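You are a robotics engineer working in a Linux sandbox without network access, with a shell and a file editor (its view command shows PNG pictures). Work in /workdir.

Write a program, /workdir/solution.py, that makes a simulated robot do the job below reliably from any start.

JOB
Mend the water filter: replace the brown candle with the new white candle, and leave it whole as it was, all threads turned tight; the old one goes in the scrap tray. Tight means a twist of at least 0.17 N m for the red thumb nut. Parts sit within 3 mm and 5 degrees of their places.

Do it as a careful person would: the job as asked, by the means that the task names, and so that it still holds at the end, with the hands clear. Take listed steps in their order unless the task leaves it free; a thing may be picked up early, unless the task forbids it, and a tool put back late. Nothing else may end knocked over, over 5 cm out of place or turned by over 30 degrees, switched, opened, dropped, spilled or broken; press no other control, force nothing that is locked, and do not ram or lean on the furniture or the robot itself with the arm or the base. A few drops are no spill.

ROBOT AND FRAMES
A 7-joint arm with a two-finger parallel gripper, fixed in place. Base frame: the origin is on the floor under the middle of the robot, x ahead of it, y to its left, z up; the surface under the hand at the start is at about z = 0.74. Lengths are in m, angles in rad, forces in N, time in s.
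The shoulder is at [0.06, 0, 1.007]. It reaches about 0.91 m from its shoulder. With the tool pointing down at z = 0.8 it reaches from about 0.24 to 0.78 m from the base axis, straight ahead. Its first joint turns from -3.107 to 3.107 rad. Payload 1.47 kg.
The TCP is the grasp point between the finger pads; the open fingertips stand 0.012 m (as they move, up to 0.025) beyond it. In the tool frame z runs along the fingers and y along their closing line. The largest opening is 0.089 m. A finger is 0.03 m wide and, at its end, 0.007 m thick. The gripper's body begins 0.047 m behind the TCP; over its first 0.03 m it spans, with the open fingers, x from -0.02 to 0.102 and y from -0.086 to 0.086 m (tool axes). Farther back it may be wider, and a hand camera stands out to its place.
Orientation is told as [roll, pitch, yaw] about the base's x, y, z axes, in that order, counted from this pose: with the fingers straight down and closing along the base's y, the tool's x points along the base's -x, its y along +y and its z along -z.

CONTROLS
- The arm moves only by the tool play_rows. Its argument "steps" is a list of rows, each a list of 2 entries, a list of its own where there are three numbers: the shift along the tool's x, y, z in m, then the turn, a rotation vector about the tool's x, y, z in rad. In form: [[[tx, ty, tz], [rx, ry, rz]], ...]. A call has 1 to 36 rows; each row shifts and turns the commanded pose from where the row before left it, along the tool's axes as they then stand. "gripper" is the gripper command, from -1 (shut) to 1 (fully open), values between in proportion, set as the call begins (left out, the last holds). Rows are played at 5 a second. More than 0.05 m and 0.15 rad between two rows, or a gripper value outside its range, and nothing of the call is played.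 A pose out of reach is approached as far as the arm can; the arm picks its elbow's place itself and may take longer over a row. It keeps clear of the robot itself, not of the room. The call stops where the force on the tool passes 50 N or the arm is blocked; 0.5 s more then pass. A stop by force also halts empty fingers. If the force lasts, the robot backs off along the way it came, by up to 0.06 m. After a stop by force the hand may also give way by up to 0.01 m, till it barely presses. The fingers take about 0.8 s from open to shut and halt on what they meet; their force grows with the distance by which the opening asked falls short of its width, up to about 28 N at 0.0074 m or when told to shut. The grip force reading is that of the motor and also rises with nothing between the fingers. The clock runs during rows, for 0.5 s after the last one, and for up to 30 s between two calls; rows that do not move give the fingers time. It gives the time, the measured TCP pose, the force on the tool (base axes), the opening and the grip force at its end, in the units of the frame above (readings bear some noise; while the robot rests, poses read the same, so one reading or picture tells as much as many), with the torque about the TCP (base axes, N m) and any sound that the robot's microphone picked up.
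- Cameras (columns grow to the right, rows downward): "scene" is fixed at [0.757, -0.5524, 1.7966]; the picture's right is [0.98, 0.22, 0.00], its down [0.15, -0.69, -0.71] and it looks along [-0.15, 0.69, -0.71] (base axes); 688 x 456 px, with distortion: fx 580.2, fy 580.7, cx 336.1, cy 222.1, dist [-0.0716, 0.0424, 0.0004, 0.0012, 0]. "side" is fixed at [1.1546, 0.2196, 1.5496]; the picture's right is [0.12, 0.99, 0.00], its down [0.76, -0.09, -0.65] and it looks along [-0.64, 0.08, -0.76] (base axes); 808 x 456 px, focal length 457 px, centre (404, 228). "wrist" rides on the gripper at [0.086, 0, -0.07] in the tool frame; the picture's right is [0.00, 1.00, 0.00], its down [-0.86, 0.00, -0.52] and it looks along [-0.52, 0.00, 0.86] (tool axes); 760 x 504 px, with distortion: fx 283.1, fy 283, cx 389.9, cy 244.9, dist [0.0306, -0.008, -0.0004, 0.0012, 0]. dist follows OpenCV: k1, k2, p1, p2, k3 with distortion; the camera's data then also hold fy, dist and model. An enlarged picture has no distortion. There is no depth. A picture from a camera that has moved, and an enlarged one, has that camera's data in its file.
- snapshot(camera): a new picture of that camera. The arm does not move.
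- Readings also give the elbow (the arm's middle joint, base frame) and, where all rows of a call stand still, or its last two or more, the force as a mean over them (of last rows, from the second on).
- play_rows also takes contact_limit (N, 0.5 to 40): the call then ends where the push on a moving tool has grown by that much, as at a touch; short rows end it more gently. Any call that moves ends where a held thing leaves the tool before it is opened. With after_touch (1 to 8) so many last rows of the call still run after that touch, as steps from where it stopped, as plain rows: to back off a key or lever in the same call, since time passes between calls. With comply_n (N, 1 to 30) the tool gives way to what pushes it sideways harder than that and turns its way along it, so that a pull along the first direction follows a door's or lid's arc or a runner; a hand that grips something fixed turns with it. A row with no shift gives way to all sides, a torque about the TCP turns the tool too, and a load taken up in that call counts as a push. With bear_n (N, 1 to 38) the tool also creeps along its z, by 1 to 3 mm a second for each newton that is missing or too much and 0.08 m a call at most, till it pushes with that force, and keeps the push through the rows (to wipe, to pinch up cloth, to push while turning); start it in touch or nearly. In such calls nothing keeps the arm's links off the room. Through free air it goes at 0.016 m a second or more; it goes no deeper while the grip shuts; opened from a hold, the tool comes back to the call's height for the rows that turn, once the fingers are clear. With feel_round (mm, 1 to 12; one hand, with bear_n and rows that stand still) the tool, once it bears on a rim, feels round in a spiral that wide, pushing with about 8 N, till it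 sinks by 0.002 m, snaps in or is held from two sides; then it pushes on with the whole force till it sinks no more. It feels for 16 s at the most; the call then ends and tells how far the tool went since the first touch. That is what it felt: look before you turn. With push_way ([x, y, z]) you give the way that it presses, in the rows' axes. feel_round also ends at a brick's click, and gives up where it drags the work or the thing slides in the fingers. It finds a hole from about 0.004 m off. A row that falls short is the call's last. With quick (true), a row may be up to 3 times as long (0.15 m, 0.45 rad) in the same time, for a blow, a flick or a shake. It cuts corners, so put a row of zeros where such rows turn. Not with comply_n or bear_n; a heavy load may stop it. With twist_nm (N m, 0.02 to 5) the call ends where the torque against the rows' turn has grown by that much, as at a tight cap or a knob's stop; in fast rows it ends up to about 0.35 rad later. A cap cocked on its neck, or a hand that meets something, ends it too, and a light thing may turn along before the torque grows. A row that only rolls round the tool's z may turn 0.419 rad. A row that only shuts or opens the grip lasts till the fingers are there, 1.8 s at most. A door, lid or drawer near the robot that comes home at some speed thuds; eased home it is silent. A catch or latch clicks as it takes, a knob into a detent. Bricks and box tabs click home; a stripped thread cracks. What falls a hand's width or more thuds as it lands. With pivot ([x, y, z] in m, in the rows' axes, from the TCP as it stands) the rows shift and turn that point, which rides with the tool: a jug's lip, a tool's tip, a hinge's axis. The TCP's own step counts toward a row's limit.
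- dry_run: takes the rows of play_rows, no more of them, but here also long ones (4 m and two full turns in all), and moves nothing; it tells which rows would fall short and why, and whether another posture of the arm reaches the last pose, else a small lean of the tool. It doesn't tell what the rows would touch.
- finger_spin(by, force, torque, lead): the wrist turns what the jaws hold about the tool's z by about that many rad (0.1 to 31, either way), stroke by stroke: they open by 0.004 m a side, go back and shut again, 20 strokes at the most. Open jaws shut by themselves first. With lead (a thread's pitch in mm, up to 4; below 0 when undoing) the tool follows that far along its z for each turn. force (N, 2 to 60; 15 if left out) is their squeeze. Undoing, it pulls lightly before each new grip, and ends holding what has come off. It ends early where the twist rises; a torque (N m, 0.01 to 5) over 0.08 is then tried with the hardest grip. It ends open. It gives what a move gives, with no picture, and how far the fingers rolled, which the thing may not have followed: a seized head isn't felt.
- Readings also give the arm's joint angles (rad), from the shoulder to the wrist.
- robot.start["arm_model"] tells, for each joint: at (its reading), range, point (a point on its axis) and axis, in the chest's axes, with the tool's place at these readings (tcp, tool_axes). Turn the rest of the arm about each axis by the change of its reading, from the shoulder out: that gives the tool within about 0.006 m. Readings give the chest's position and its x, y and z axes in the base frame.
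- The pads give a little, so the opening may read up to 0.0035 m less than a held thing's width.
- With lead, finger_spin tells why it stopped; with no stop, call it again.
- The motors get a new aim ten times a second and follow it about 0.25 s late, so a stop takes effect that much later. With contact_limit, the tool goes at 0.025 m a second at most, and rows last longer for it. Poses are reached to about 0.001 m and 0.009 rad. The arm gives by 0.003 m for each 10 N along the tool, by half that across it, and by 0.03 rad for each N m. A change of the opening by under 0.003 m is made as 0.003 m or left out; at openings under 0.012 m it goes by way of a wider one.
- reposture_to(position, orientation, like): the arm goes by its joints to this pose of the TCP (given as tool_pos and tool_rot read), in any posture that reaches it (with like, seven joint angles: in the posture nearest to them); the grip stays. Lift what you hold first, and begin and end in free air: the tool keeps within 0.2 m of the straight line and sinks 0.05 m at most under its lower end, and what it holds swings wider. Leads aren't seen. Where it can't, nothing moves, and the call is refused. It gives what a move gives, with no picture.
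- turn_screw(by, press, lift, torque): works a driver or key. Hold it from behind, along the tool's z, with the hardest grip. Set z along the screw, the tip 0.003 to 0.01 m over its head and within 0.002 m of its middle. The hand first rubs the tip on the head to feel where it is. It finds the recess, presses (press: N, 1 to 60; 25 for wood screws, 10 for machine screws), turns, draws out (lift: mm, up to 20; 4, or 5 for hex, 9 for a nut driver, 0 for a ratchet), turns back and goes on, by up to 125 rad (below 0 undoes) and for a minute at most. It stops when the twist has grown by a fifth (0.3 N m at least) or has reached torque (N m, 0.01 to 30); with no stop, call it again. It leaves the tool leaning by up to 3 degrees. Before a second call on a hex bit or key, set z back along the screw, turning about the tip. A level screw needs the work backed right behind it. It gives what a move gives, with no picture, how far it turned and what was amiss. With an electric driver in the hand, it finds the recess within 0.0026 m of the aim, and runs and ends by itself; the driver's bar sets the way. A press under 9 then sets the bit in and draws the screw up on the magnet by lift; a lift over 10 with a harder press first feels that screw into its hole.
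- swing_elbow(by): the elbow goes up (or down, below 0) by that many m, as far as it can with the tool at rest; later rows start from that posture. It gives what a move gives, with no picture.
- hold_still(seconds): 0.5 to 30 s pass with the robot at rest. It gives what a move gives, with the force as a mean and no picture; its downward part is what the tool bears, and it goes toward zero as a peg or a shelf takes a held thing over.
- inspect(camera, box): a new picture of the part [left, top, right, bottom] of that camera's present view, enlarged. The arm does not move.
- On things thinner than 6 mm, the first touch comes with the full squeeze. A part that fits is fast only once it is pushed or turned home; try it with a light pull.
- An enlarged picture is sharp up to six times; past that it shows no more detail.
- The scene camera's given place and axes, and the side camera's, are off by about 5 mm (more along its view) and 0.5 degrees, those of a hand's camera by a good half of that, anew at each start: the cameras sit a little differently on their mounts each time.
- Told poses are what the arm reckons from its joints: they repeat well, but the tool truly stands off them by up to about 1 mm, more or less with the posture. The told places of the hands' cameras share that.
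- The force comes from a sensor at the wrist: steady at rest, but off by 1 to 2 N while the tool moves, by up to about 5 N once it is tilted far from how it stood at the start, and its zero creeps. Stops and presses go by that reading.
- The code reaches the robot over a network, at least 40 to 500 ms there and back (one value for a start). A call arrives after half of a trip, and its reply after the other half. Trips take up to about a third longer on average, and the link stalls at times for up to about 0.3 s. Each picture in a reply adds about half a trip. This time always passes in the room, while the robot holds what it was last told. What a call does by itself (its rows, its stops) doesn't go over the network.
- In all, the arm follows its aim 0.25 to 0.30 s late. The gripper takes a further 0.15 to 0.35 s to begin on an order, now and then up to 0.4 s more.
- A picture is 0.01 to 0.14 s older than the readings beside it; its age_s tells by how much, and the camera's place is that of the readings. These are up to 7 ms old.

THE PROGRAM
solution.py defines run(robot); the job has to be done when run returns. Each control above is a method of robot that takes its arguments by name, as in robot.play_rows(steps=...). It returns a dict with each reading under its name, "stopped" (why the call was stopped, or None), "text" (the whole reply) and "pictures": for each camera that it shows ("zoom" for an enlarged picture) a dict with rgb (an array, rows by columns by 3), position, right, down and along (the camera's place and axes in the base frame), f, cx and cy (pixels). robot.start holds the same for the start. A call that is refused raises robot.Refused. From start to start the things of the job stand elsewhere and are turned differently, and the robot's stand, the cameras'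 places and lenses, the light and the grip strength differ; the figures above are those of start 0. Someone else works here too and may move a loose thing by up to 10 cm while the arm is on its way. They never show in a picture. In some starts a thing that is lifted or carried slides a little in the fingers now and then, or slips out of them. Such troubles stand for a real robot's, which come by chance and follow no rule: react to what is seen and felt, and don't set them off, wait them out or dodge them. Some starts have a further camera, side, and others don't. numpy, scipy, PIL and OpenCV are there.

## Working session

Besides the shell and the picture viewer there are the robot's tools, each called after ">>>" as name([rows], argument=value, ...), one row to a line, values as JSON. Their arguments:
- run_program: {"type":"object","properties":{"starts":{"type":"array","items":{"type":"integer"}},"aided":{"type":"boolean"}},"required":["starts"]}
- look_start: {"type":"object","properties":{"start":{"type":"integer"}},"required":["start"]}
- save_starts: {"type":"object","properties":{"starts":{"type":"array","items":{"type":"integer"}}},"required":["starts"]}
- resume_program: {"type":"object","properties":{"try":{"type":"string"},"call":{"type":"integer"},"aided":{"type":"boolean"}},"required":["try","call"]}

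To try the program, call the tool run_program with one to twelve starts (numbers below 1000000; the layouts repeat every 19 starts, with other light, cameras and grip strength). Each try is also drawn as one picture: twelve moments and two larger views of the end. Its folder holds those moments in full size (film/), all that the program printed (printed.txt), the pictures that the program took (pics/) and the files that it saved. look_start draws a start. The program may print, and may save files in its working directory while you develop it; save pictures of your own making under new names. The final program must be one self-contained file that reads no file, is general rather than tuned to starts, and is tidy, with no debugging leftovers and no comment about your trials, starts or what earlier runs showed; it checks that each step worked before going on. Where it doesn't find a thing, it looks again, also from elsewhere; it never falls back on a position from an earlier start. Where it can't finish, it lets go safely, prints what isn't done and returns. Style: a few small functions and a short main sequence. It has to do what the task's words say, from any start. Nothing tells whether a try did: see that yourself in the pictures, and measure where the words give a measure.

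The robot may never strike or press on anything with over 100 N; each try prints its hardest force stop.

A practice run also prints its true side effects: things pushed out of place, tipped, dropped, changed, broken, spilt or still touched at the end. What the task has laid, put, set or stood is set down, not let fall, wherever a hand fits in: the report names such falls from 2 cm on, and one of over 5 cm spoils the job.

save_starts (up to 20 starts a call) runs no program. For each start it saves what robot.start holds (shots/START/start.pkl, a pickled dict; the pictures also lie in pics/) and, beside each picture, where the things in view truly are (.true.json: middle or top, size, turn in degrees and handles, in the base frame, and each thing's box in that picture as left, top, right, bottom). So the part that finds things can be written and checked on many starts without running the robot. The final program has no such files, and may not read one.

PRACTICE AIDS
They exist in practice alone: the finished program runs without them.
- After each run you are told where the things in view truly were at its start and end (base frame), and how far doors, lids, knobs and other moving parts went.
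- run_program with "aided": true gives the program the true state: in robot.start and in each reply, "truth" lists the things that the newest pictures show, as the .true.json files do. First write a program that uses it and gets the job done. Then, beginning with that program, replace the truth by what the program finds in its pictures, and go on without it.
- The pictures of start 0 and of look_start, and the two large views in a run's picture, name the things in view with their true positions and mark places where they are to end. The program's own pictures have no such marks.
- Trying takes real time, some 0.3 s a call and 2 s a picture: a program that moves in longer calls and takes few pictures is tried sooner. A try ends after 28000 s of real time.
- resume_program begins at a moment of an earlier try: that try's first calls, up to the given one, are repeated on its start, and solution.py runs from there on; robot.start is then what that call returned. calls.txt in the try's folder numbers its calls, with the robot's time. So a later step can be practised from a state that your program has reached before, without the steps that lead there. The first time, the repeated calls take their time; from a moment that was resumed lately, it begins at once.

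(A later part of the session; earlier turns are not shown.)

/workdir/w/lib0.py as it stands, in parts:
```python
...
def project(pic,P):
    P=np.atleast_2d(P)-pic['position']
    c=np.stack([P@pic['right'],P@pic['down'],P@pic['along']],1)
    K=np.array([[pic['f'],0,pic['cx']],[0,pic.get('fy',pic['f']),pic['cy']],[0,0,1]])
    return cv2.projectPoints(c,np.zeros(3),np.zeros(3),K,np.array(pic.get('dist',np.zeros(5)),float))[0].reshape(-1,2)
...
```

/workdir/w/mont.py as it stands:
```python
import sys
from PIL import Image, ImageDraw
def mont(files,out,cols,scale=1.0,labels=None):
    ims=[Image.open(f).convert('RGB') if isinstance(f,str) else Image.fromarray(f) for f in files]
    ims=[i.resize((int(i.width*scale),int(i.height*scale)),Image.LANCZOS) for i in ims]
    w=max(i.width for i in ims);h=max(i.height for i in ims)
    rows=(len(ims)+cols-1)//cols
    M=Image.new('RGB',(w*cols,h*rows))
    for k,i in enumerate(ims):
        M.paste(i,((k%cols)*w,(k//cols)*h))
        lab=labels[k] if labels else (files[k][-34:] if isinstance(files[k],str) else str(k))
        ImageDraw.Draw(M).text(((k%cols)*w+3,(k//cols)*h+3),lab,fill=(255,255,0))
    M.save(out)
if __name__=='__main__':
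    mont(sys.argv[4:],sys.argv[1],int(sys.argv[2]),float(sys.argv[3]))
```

View /workdir/w/m.png

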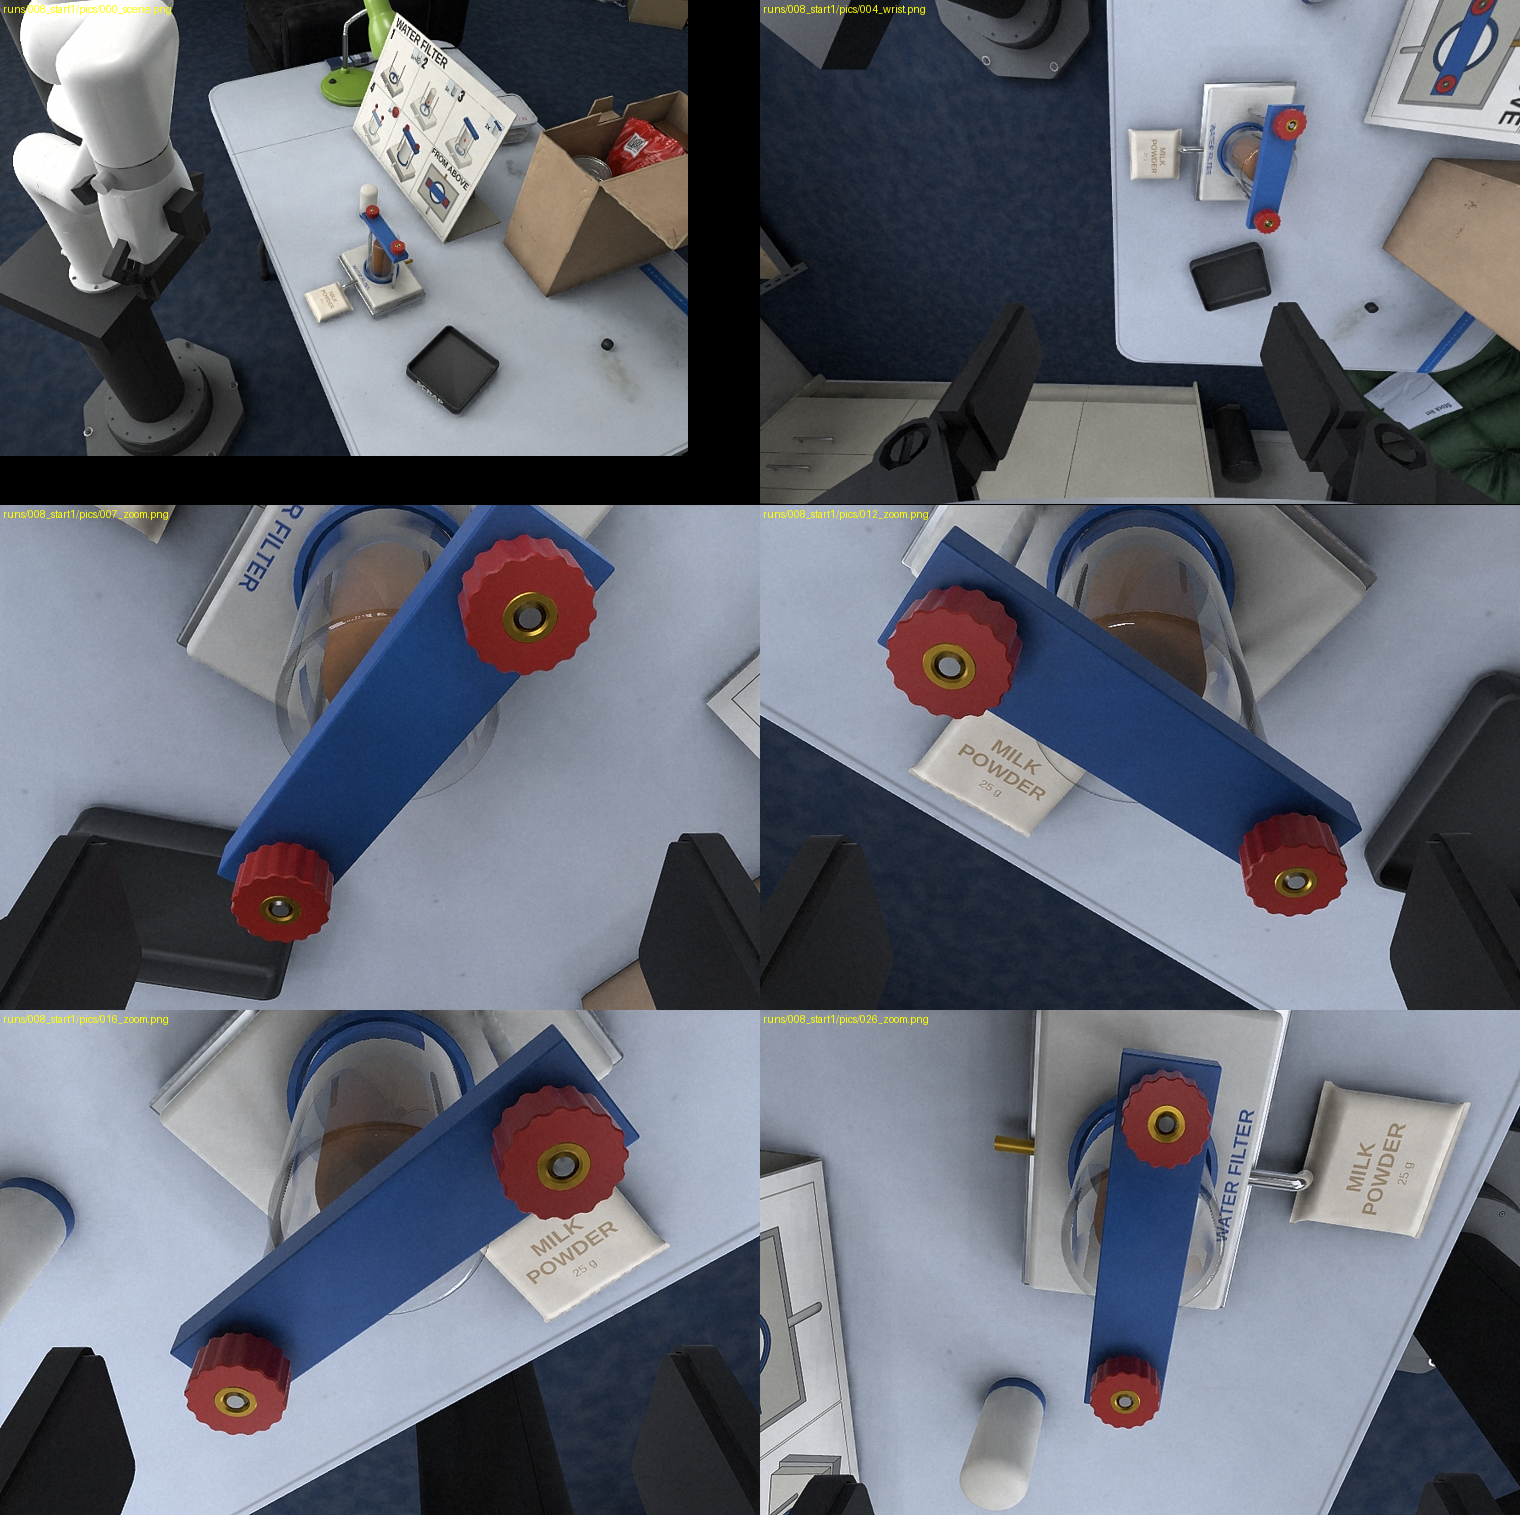

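View /workdir/w/m2.png

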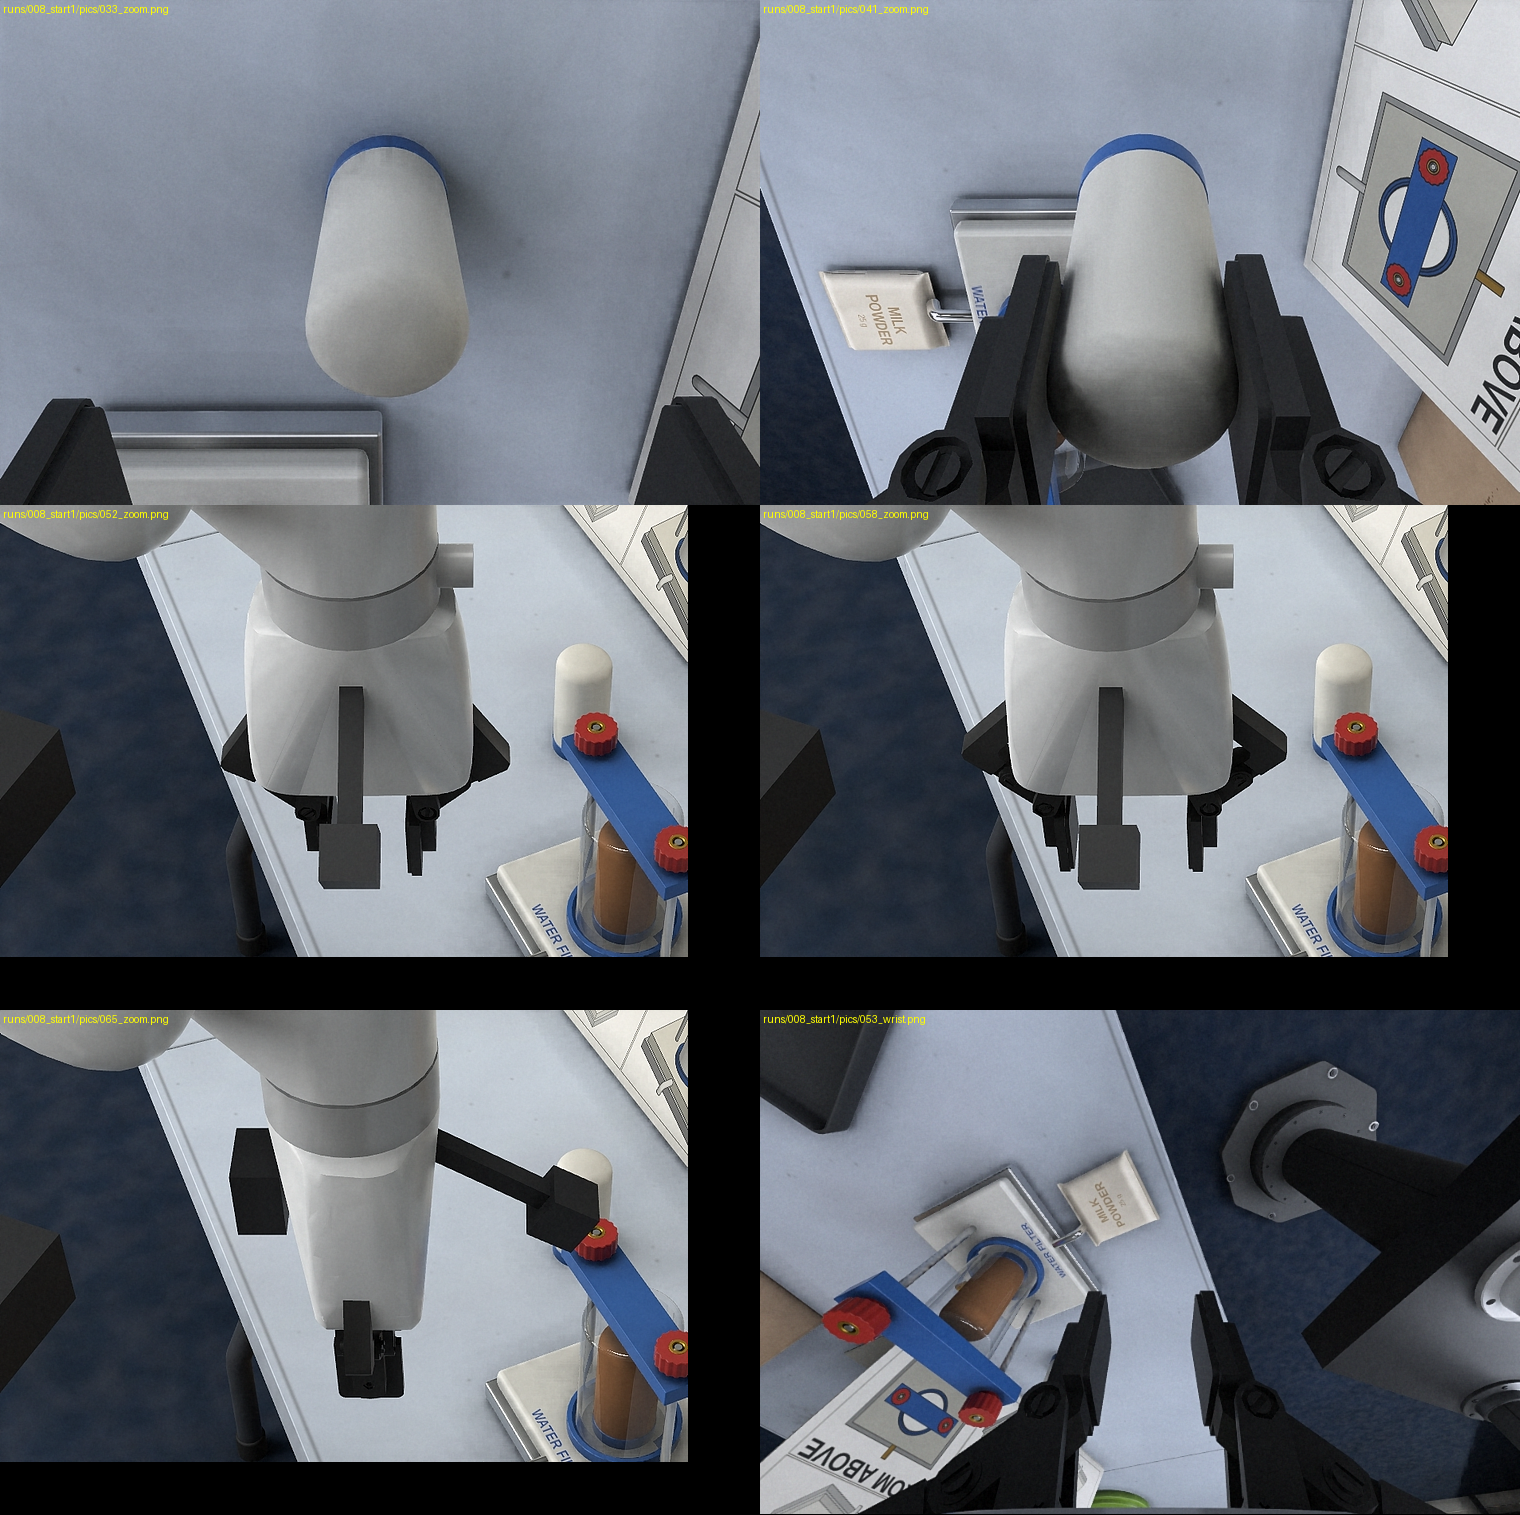

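```bash
cd /workdir; ls runs/005_start7/pics runs/006_start7/pics | tr '\n' ' '; echo; cat runs/008_start1/pics/007_zoom.json; cat runs/008_start1/pics/006_wrist.json
```

```text
runs/005_start7/pics: 000_scene.json 000_scene.png 000_side.json 000_side.png 000_wrist.json 000_wrist.png 013_wrist.json 013_wrist.png 014_zoom.json 014_zoom.png 017_wrist.json 017_wrist.png 018_zoom.json 018_zoom.png 033_wrist.json 033_wrist.png 034_zoom.json 034_zoom.png 037_wrist.json 037_wrist.png 038_zoom.json 038_zoom.png 041_wrist.json 041_wrist.png 042_zoom.json 042_zoom.png 045_wrist.json 045_wrist.png 046_zoom.json 046_zoom.png 048_wrist.json 048_wrist.png 049_zoom.json 049_zoom.png 052_wrist.json 052_wrist.png 053_zoom.json 053_zoom.png 059_wrist.json 059_wrist.png 061_wrist.json 061_wrist.png 062_wrist.json 062_wrist.png 063_zoom.json 063_zoom.png 066_wrist.json 066_wrist.png 067_zoom.json 067_zoom.png 071_wrist.json 071_wrist.png 072_zoom.json 072_zoom.png 079_wrist.json 079_wrist.png 081_wrist.json 081_wrist.png 082_zoom.json 082_zoom.png 083_wrist.json 083_wrist.png 084_zoom.json 084_zoom.png 087_wrist.json 087_wrist.png 088_zoom.json 088_zoom.png 089_wrist.json 089_wrist.png  runs/006_start7/pics: 088_wrist.json 088_wrist.png 091_wrist.json 091_wrist.png 094_wrist.json 094_wrist.png 097_wrist.json 097_wrist.png 098_zoom.json 098_zoom.png 102_wrist.json 102_wrist.png 103_zoom.json 103_zoom.png 105_wrist.json 105_wrist.png 116_wrist.json 116_wrist.png 117_zoom.json 117_zoom.png 119_wrist.json 119_wrist.png 129_wrist.json 129_wrist.png 130_zoom.json 130_zoom.png 132_wrist.json 132_wrist.png 133_zoom.json 133_zoom.png 136_wrist.json 136_wrist.png 137_zoom.json 137_zoom.png 138_wrist.json 138_wrist.png 141_wrist.json 141_wrist.png 142_zoom.json 142_zoom.png 143_wrist.json 143_wrist.png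 146_wrist.json 146_wrist.png 147_zoom.json 147_zoom.png 148_wrist.json 148_wrist.png 
{"position": [0.4858, 0.2029, 1.0011], "right": [0.1295, 0.9916, 0.0016], "down": [0.8489, -0.1118, 0.5165], "along": [0.5124, -0.0655, -0.8563], "f": 652.1, "cx": 387.2, "cy": 197.2, "age_s": 0.047}{"position": [0.4858, 0.2031, 1.0007], "right": [0.1281, 0.9918, 0.0006], "down": [0.8499, -0.1102, 0.5153], "along": [0.5112, -0.0655, -0.857], "f": 283.1, "cx": 389.9, "cy": 244.9, "fy": 283.0, "dist": [0.0306, -0.008, -0.0004, 0.0012, 0], "model": "radial", "age_s": 0.034}
```

```bash
cd /workdir; python3 w/mont.py w/m.png 3 0.75 runs/005_start7/pics/{014_zoom,038_zoom,042_zoom,049_zoom,053_zoom,059_wrist,063_zoom,067_zoom,072_zoom,082_zoom,084_zoom,088_zoom}.png;  python3 w/mont.py w/m2.png 3 0.75 runs/006_start7/pics/{098_zoom,103_zoom,117_zoom,119_wrist,130_zoom,133_zoom,137_zoom,142_zoom,147_zoom}.png
```

```text
(no output)
```

View /workdir/w/m.png

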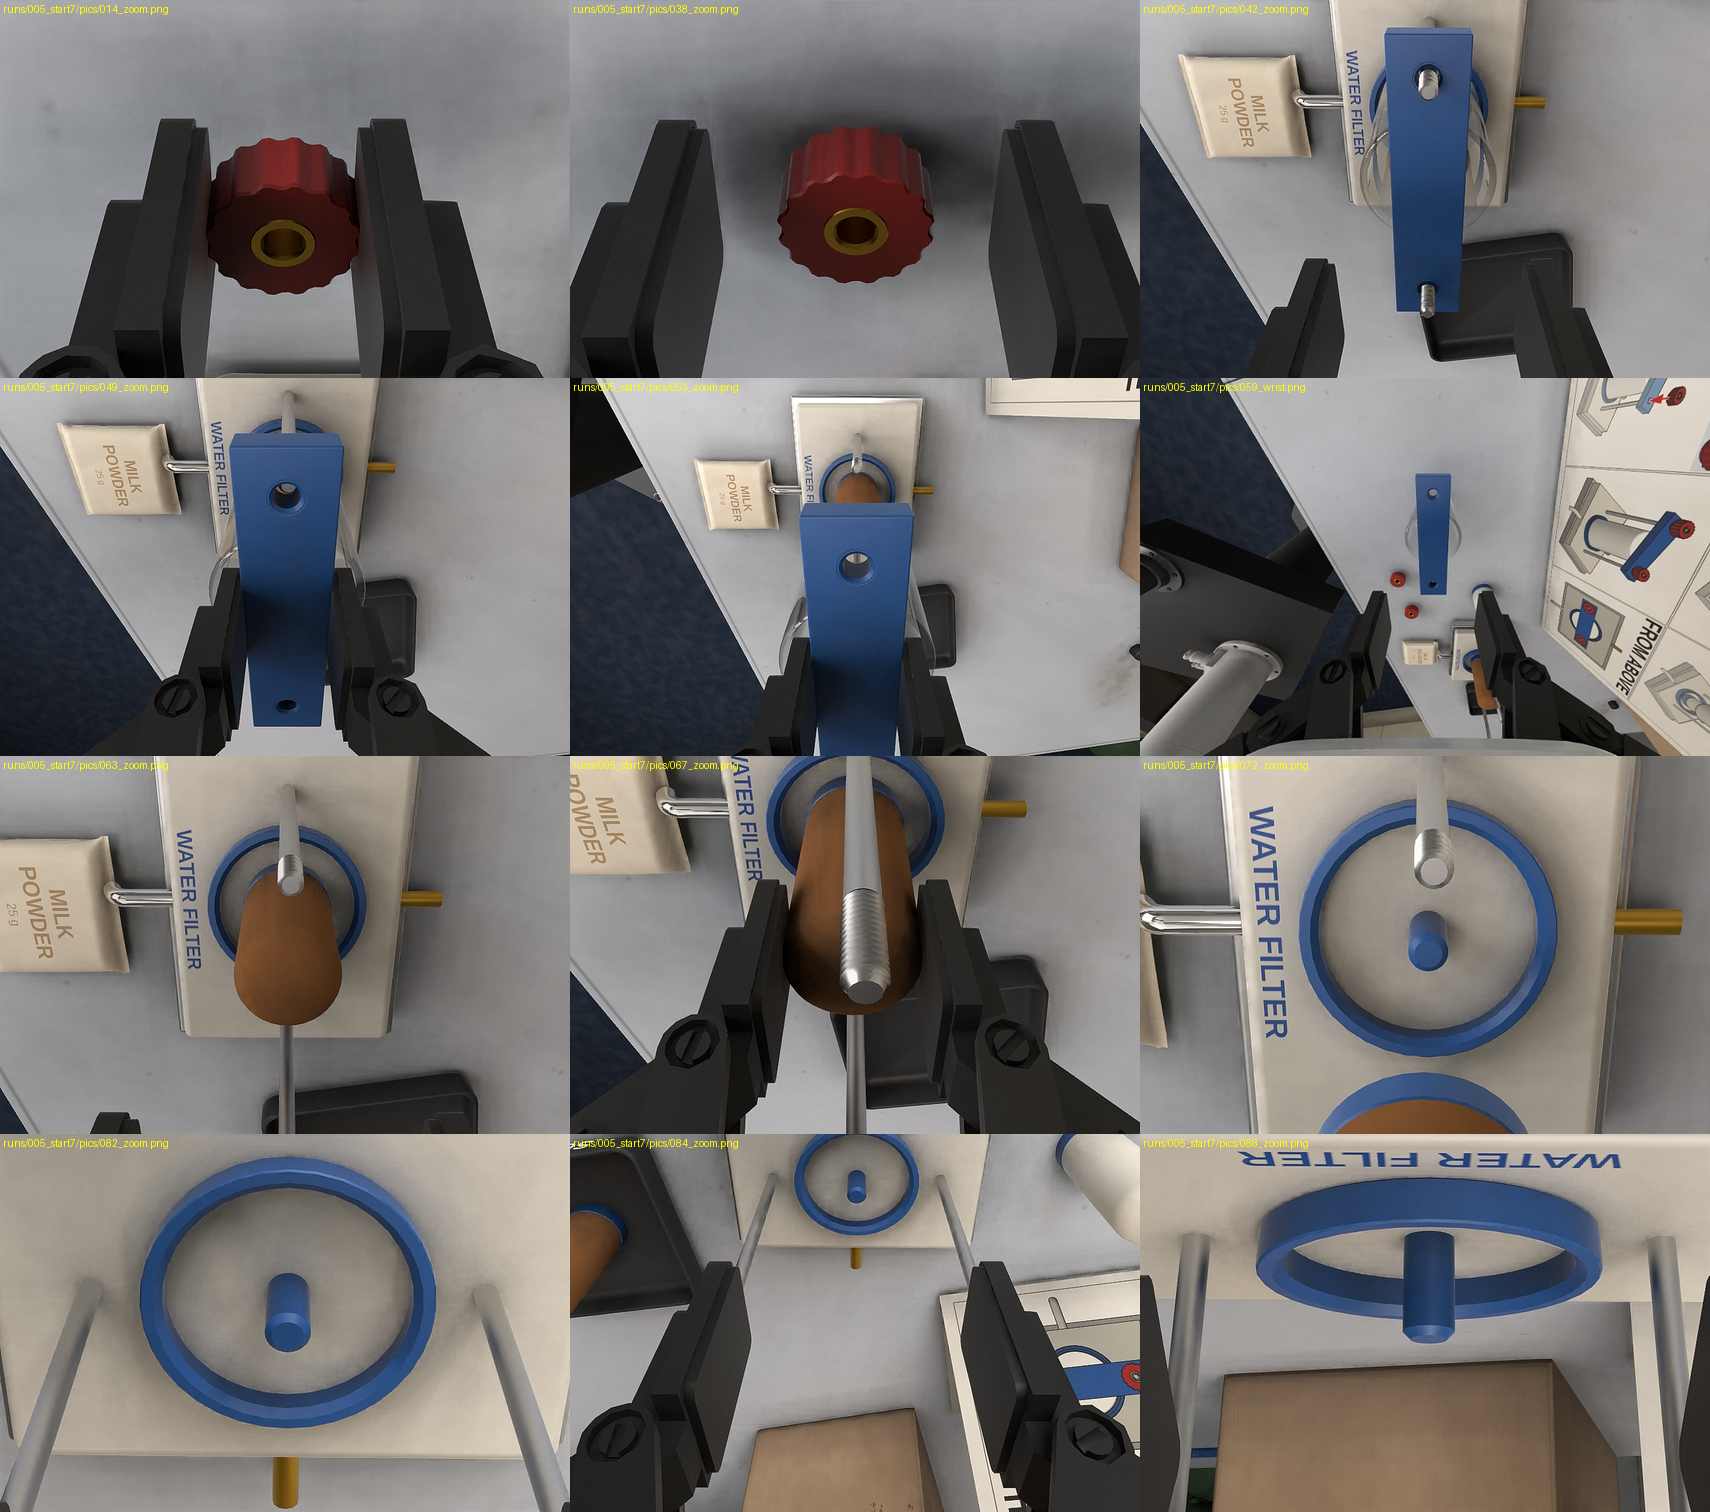

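View /workdir/w/m2.png

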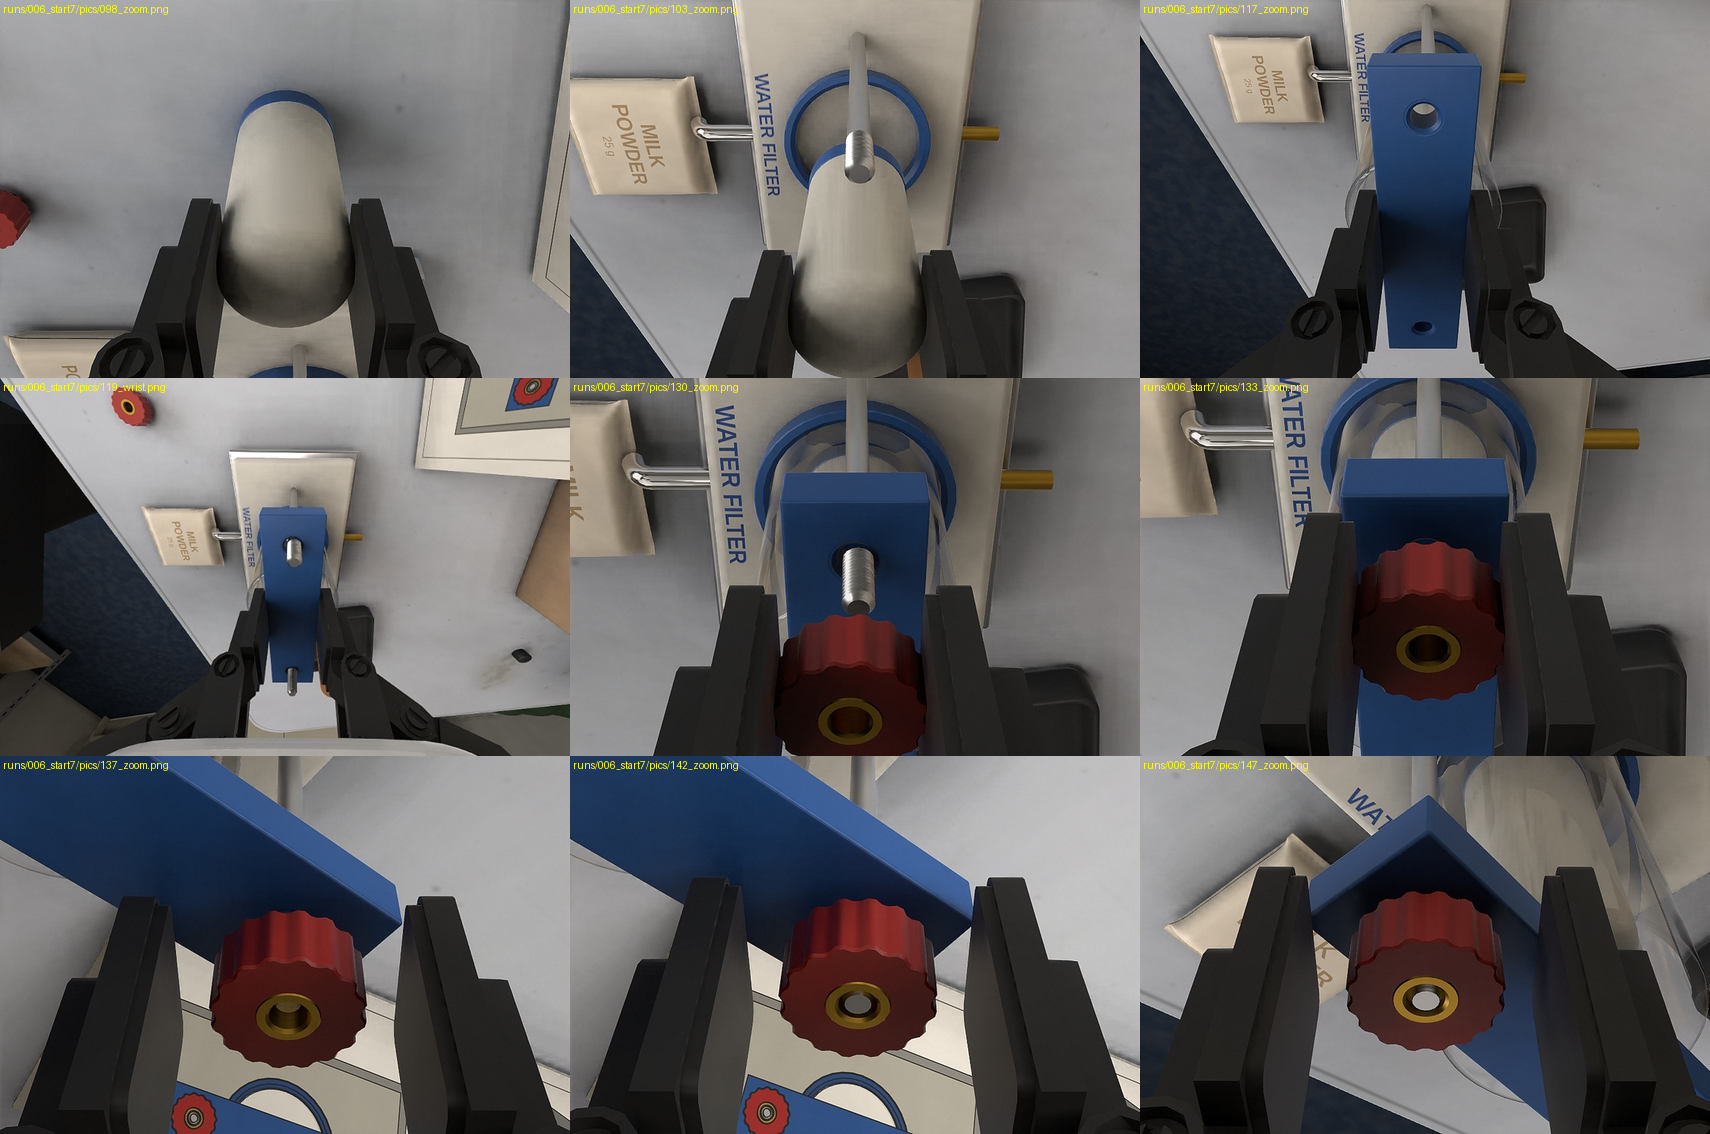

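```bash
cd /workdir; cat > w/stats.py <<'E'
import numpy as np, json, cv2, pickle, sys
from PIL import Image
sys.path.insert(0,'w')
from lib0 import project
def load(f):
    p=json.load(open(f+'.json')); p={k:(np.array(v) if isinstance(v,list) else v) for k,v in p.items()}; p['rgb']=np.array(Image.open(f+'.png').convert('RGB')); return p
def at(p,P,r=1):
    u,v=np.round(project(p,np.array(P,float))[0]).astype(int)
    if not(2<u<p['rgb'].shape[1]-2 and 2<v<p['rgb'].shape[0]-2): return None
    return np.median(p['rgb'][v-r:v+r+1,u-r:u+r+1].reshape(-1,3),0).astype(int).tolist()
if __name__=='__main__':
  for s in range(19):
    T={t['name']:t for t in json.load(open(f'shots/{s}/pics/000_scene.true.json'))['things']}
    try: T={**{t['name']:t for t in json.load(open(f'shots/{s}/pics/000_side.true.json'))['things']},**T}
    except Exception: pass
    try: T={**{t['name']:t for t in json.load(open(f'shots/{s}/pics/000_wrist.true.json'))['things']},**T}
    except Exception: pass
    h=T['filter housing']; c=np.array(h['centre']); y=np.radians(h['yaw']); R=np.array([[np.cos(y),np.sin(y)],[-np.sin(y),np.cos(y)]])
    rel=lambda t:(R@(np.array(t.get('centre',t.get('top')))[:2]-c[:2])).round(3).tolist() if t else None
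    rr=lambda t:round(float(np.linalg.norm(np.array(t.get('centre',t.get('top')))[:2]-[0.06,0])),2) if t else None
    p=load(f'shots/{s}/pics/000_scene'); w=T.get('white candle')
    st=pickle.load(open(f'shots/{s}/start.pkl','rb'))
    print(s,c[:2].tolist(),h['yaw'],'r',rr(h),'white',rel(w),rr(w),'tray',rel(T.get('scrap tray')),rr(T.get('scrap tray')),'bar',at(p,[c[0],c[1],0.873]),'tab',at(p,[*(c[:2]+R.T@[0.11,0.1]),0.74]),'wh',at(p,w['centre']) if w else None, 'start',st['tool_pos'])
  for s in (1,5,14,9):
    import glob
    out=[]
    for f in sorted(glob.glob(f'runs/008_start{s}/pics/*_[wz]*.png'))[1:16]:
        a=np.array(Image.open(f).convert('RGB')).reshape(-1,3).astype(float)+1
        m=(a.min(1)>100)&(a.max(1)/a.min(1)<1.4); l=np.log(a[m,0]/a[m,2]); t=np.percentile(l,25); k=abs(l-t)<0.03
        out.append((round(t,3),int(np.median(a[m][k,1]))))
    print(s,[(float(a),b) for a,b in out])
E
python3 w/stats.py
```

```text
0 [0.616, 0.293] -49.0 r 0.63 white [-0.157, -0.015] 0.6 tray [0.175, 0.077] 0.76 bar [54, 98, 165] tab [6, 6, 8] wh [176, 183, 180] start [0.2867, 0.3196, 1.0847]
1 [0.572, 0.191] -42.0 r 0.55 white [-0.163, 0.056] 0.55 tray [0.22, 0.018] 0.69 bar [52, 89, 147] tab [161, 164, 172] wh [196, 196, 188] start [0.4008, -0.123, 1.0682]
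2 [0.621, 0.331] -45.0 r 0.65 white [-0.139, -0.064] 0.57 tray [0.151, -0.001] 0.7 bar [48, 86, 142] tab [165, 166, 170] wh [234, 227, 213] start [0.357, 0.1019, 1.1113]
3 [0.581, 0.167] -45.0 r 0.55 white [-0.205, 0.047] 0.54 tray [0.208, 0.02] 0.68 bar [43, 79, 137] tab [162, 162, 166] wh [199, 193, 178] start [0.4144, -0.0936, 1.1273]
4 [0.47, 0.299] -41.0 r 0.51 white [-0.181, 0.064] 0.56 tray [0.18, 0.094] 0.66 bar [59, 107, 174] tab [160, 168, 171] wh [232, 238, 231] start [0.1474, 0.3775, 1.1511]
5 [0.534, 0.32] -37.0 r 0.57 white [-0.209, 0.025] 0.57 tray [0.161, -0.01] 0.63 bar [48, 87, 144] tab [150, 167, 181] wh [147, 157, 157] start [0.3513, 0.3586, 1.0612]
6 [0.47, -0.244] -84.0 r 0.48 white [-0.194, 0.038] 0.43 tray [0.175, -0.002] 0.6 bar [40, 84, 148] tab [165, 175, 185] wh [205, 212, 205] start [0.4503, -0.0924, 1.1242]
7 [0.44, 0.276] -59.0 r 0.47 white [-0.137, -0.005] 0.5 tray [0.171, 0.053] 0.54 bar [38, 77, 130] tab [47, 92, 153] wh [224, 224, 217] start [0.4756, 0.2428, 1.0922]
8 [0.567, 0.28] -39.0 r 0.58 white [-0.149, 0.021] 0.56 tray [0.192, -0.038] 0.65 bar [50, 87, 138] tab [153, 157, 157] wh [133, 135, 126] start [0.1654, 0.4868, 1.0791]
9 [0.543, 0.333] -43.0 r 0.59 white [-0.153, 0.007] 0.58 tray [0.166, -0.057] 0.59 bar [45, 88, 144] tab [124, 68, 40] wh [242, 234, 222] start [0.3821, 0.1561, 1.0649]
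10 [0.543, 0.386] -60.0 r 0.62 white [-0.17, 0.01] 0.67 tray [0.215, 0.083] 0.7 bar [53, 88, 146] tab [162, 171, 185] wh [131, 133, 135] start [0.2322, 0.3448, 1.0812]
11 [0.466, 0.276] -37.0 r 0.49 white [-0.124, 0.027] 0.49 tray [0.213, 0.02] 0.61 bar [45, 84, 141] tab [162, 164, 166] wh [231, 224, 216] start [0.4392, -0.0031, 1.1449]
12 [0.567, 0.189] -12.0 r 0.54 white [-0.102, 0.101] 0.53 tray [0.232, -0.058] 0.73 bar [40, 74, 124] tab [139, 147, 151] wh [28, 42, 75] start [0.2511, 0.2928, 1.0967]
13 [0.479, 0.321] -22.0 r 0.53 white [-0.121, 0.081] 0.56 tray [0.192, -0.084] 0.59 bar [41, 80, 141] tab [154, 165, 175] wh [222, 228, 219] start [0.4755, 0.2444, 1.0928]
14 [0.682, 0.263] -57.0 r 0.68 white [-0.198, -0.025] 0.64 tray [0.163, 0.06] 0.78 bar [53, 94, 163] tab [64, 67, 71] wh [172, 176, 177] start [0.1881, 0.3514, 1.0687]
15 [0.535, 0.286] -70.0 r 0.55 white [-0.171, -0.077] 0.54 tray [0.183, 0.057] 0.61 bar [46, 84, 142] tab [31, 33, 36] wh [212, 213, 208] start [0.3075, 0.4256, 1.1317]
16 [0.584, 0.293] -46.0 r 0.6 white [-0.132, 0.012] 0.59 tray [0.163, 0.022] 0.68 bar [59, 97, 158] tab [183, 182, 186] wh [131, 124, 116] start [0.436, 0.3085, 1.0553]
17 [0.595, 0.215] -47.0 r 0.58 white [-0.15, -0.045] 0.5 tray [0.203, 0.052] 0.72 bar [51, 85, 139] tab [162, 159, 162] wh [169, 165, 153] start [0.4376, -0.044, 1.1521]
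18 [0.592, 0.303] -35.0 r 0.61 white [-0.143, 0.055] 0.62 tray [0.243, 0.02] 0.76 bar [51, 91, 154] tab [156, 163, 173] wh [177, 177, 173] start [0.326, 0.387, 1.0921]
1 [(-0.16, 174), (-0.16, 166), (-0.165, 153), (-0.161, 163), (-0.164, 166), (-0.16, 175), (-0.16, 186), (-0.161, 160), (-0.161, 176), (-0.157, 162), (-0.16, 166), (-0.157, 172), (-0.16, 168), (-0.165, 142), (-0.162, 168)]
5 [(-0.103, 155), (-0.102, 157), (-0.108, 133), (-0.103, 165), (-0.105, 157), (-0.105, 153), (-0.102, 179), (-0.104, 146), (-0.105, 163), (-0.105, 146), (-0.101, 173), (-0.098, 159), (-0.101, 167), (-0.107, 156), (-0.103, 163)]
14 [(-0.166, 181), (-0.164, 187), (-0.171, 163), (-0.167, 195), (-0.167, 204), (-0.166, 185), (-0.166, 180), (-0.17, 168), (-0.165, 193), (-0.163, 187), (-0.166, 181), (-0.161, 182), (-0.161, 192), (-0.167, 176), (-0.161, 190)]
9 [(-0.065, 171), (-0.065, 155), (-0.06, 139), (-0.064, 178), (-0.073, 166), (-0.068, 160), (-0.071, 181), (-0.068, 170), (-0.068, 166), (-0.065, 153), (-0.069, 166), (-0.07, 182), (-0.076, 159), (-0.086, 161), (-0.08, 166)]
```

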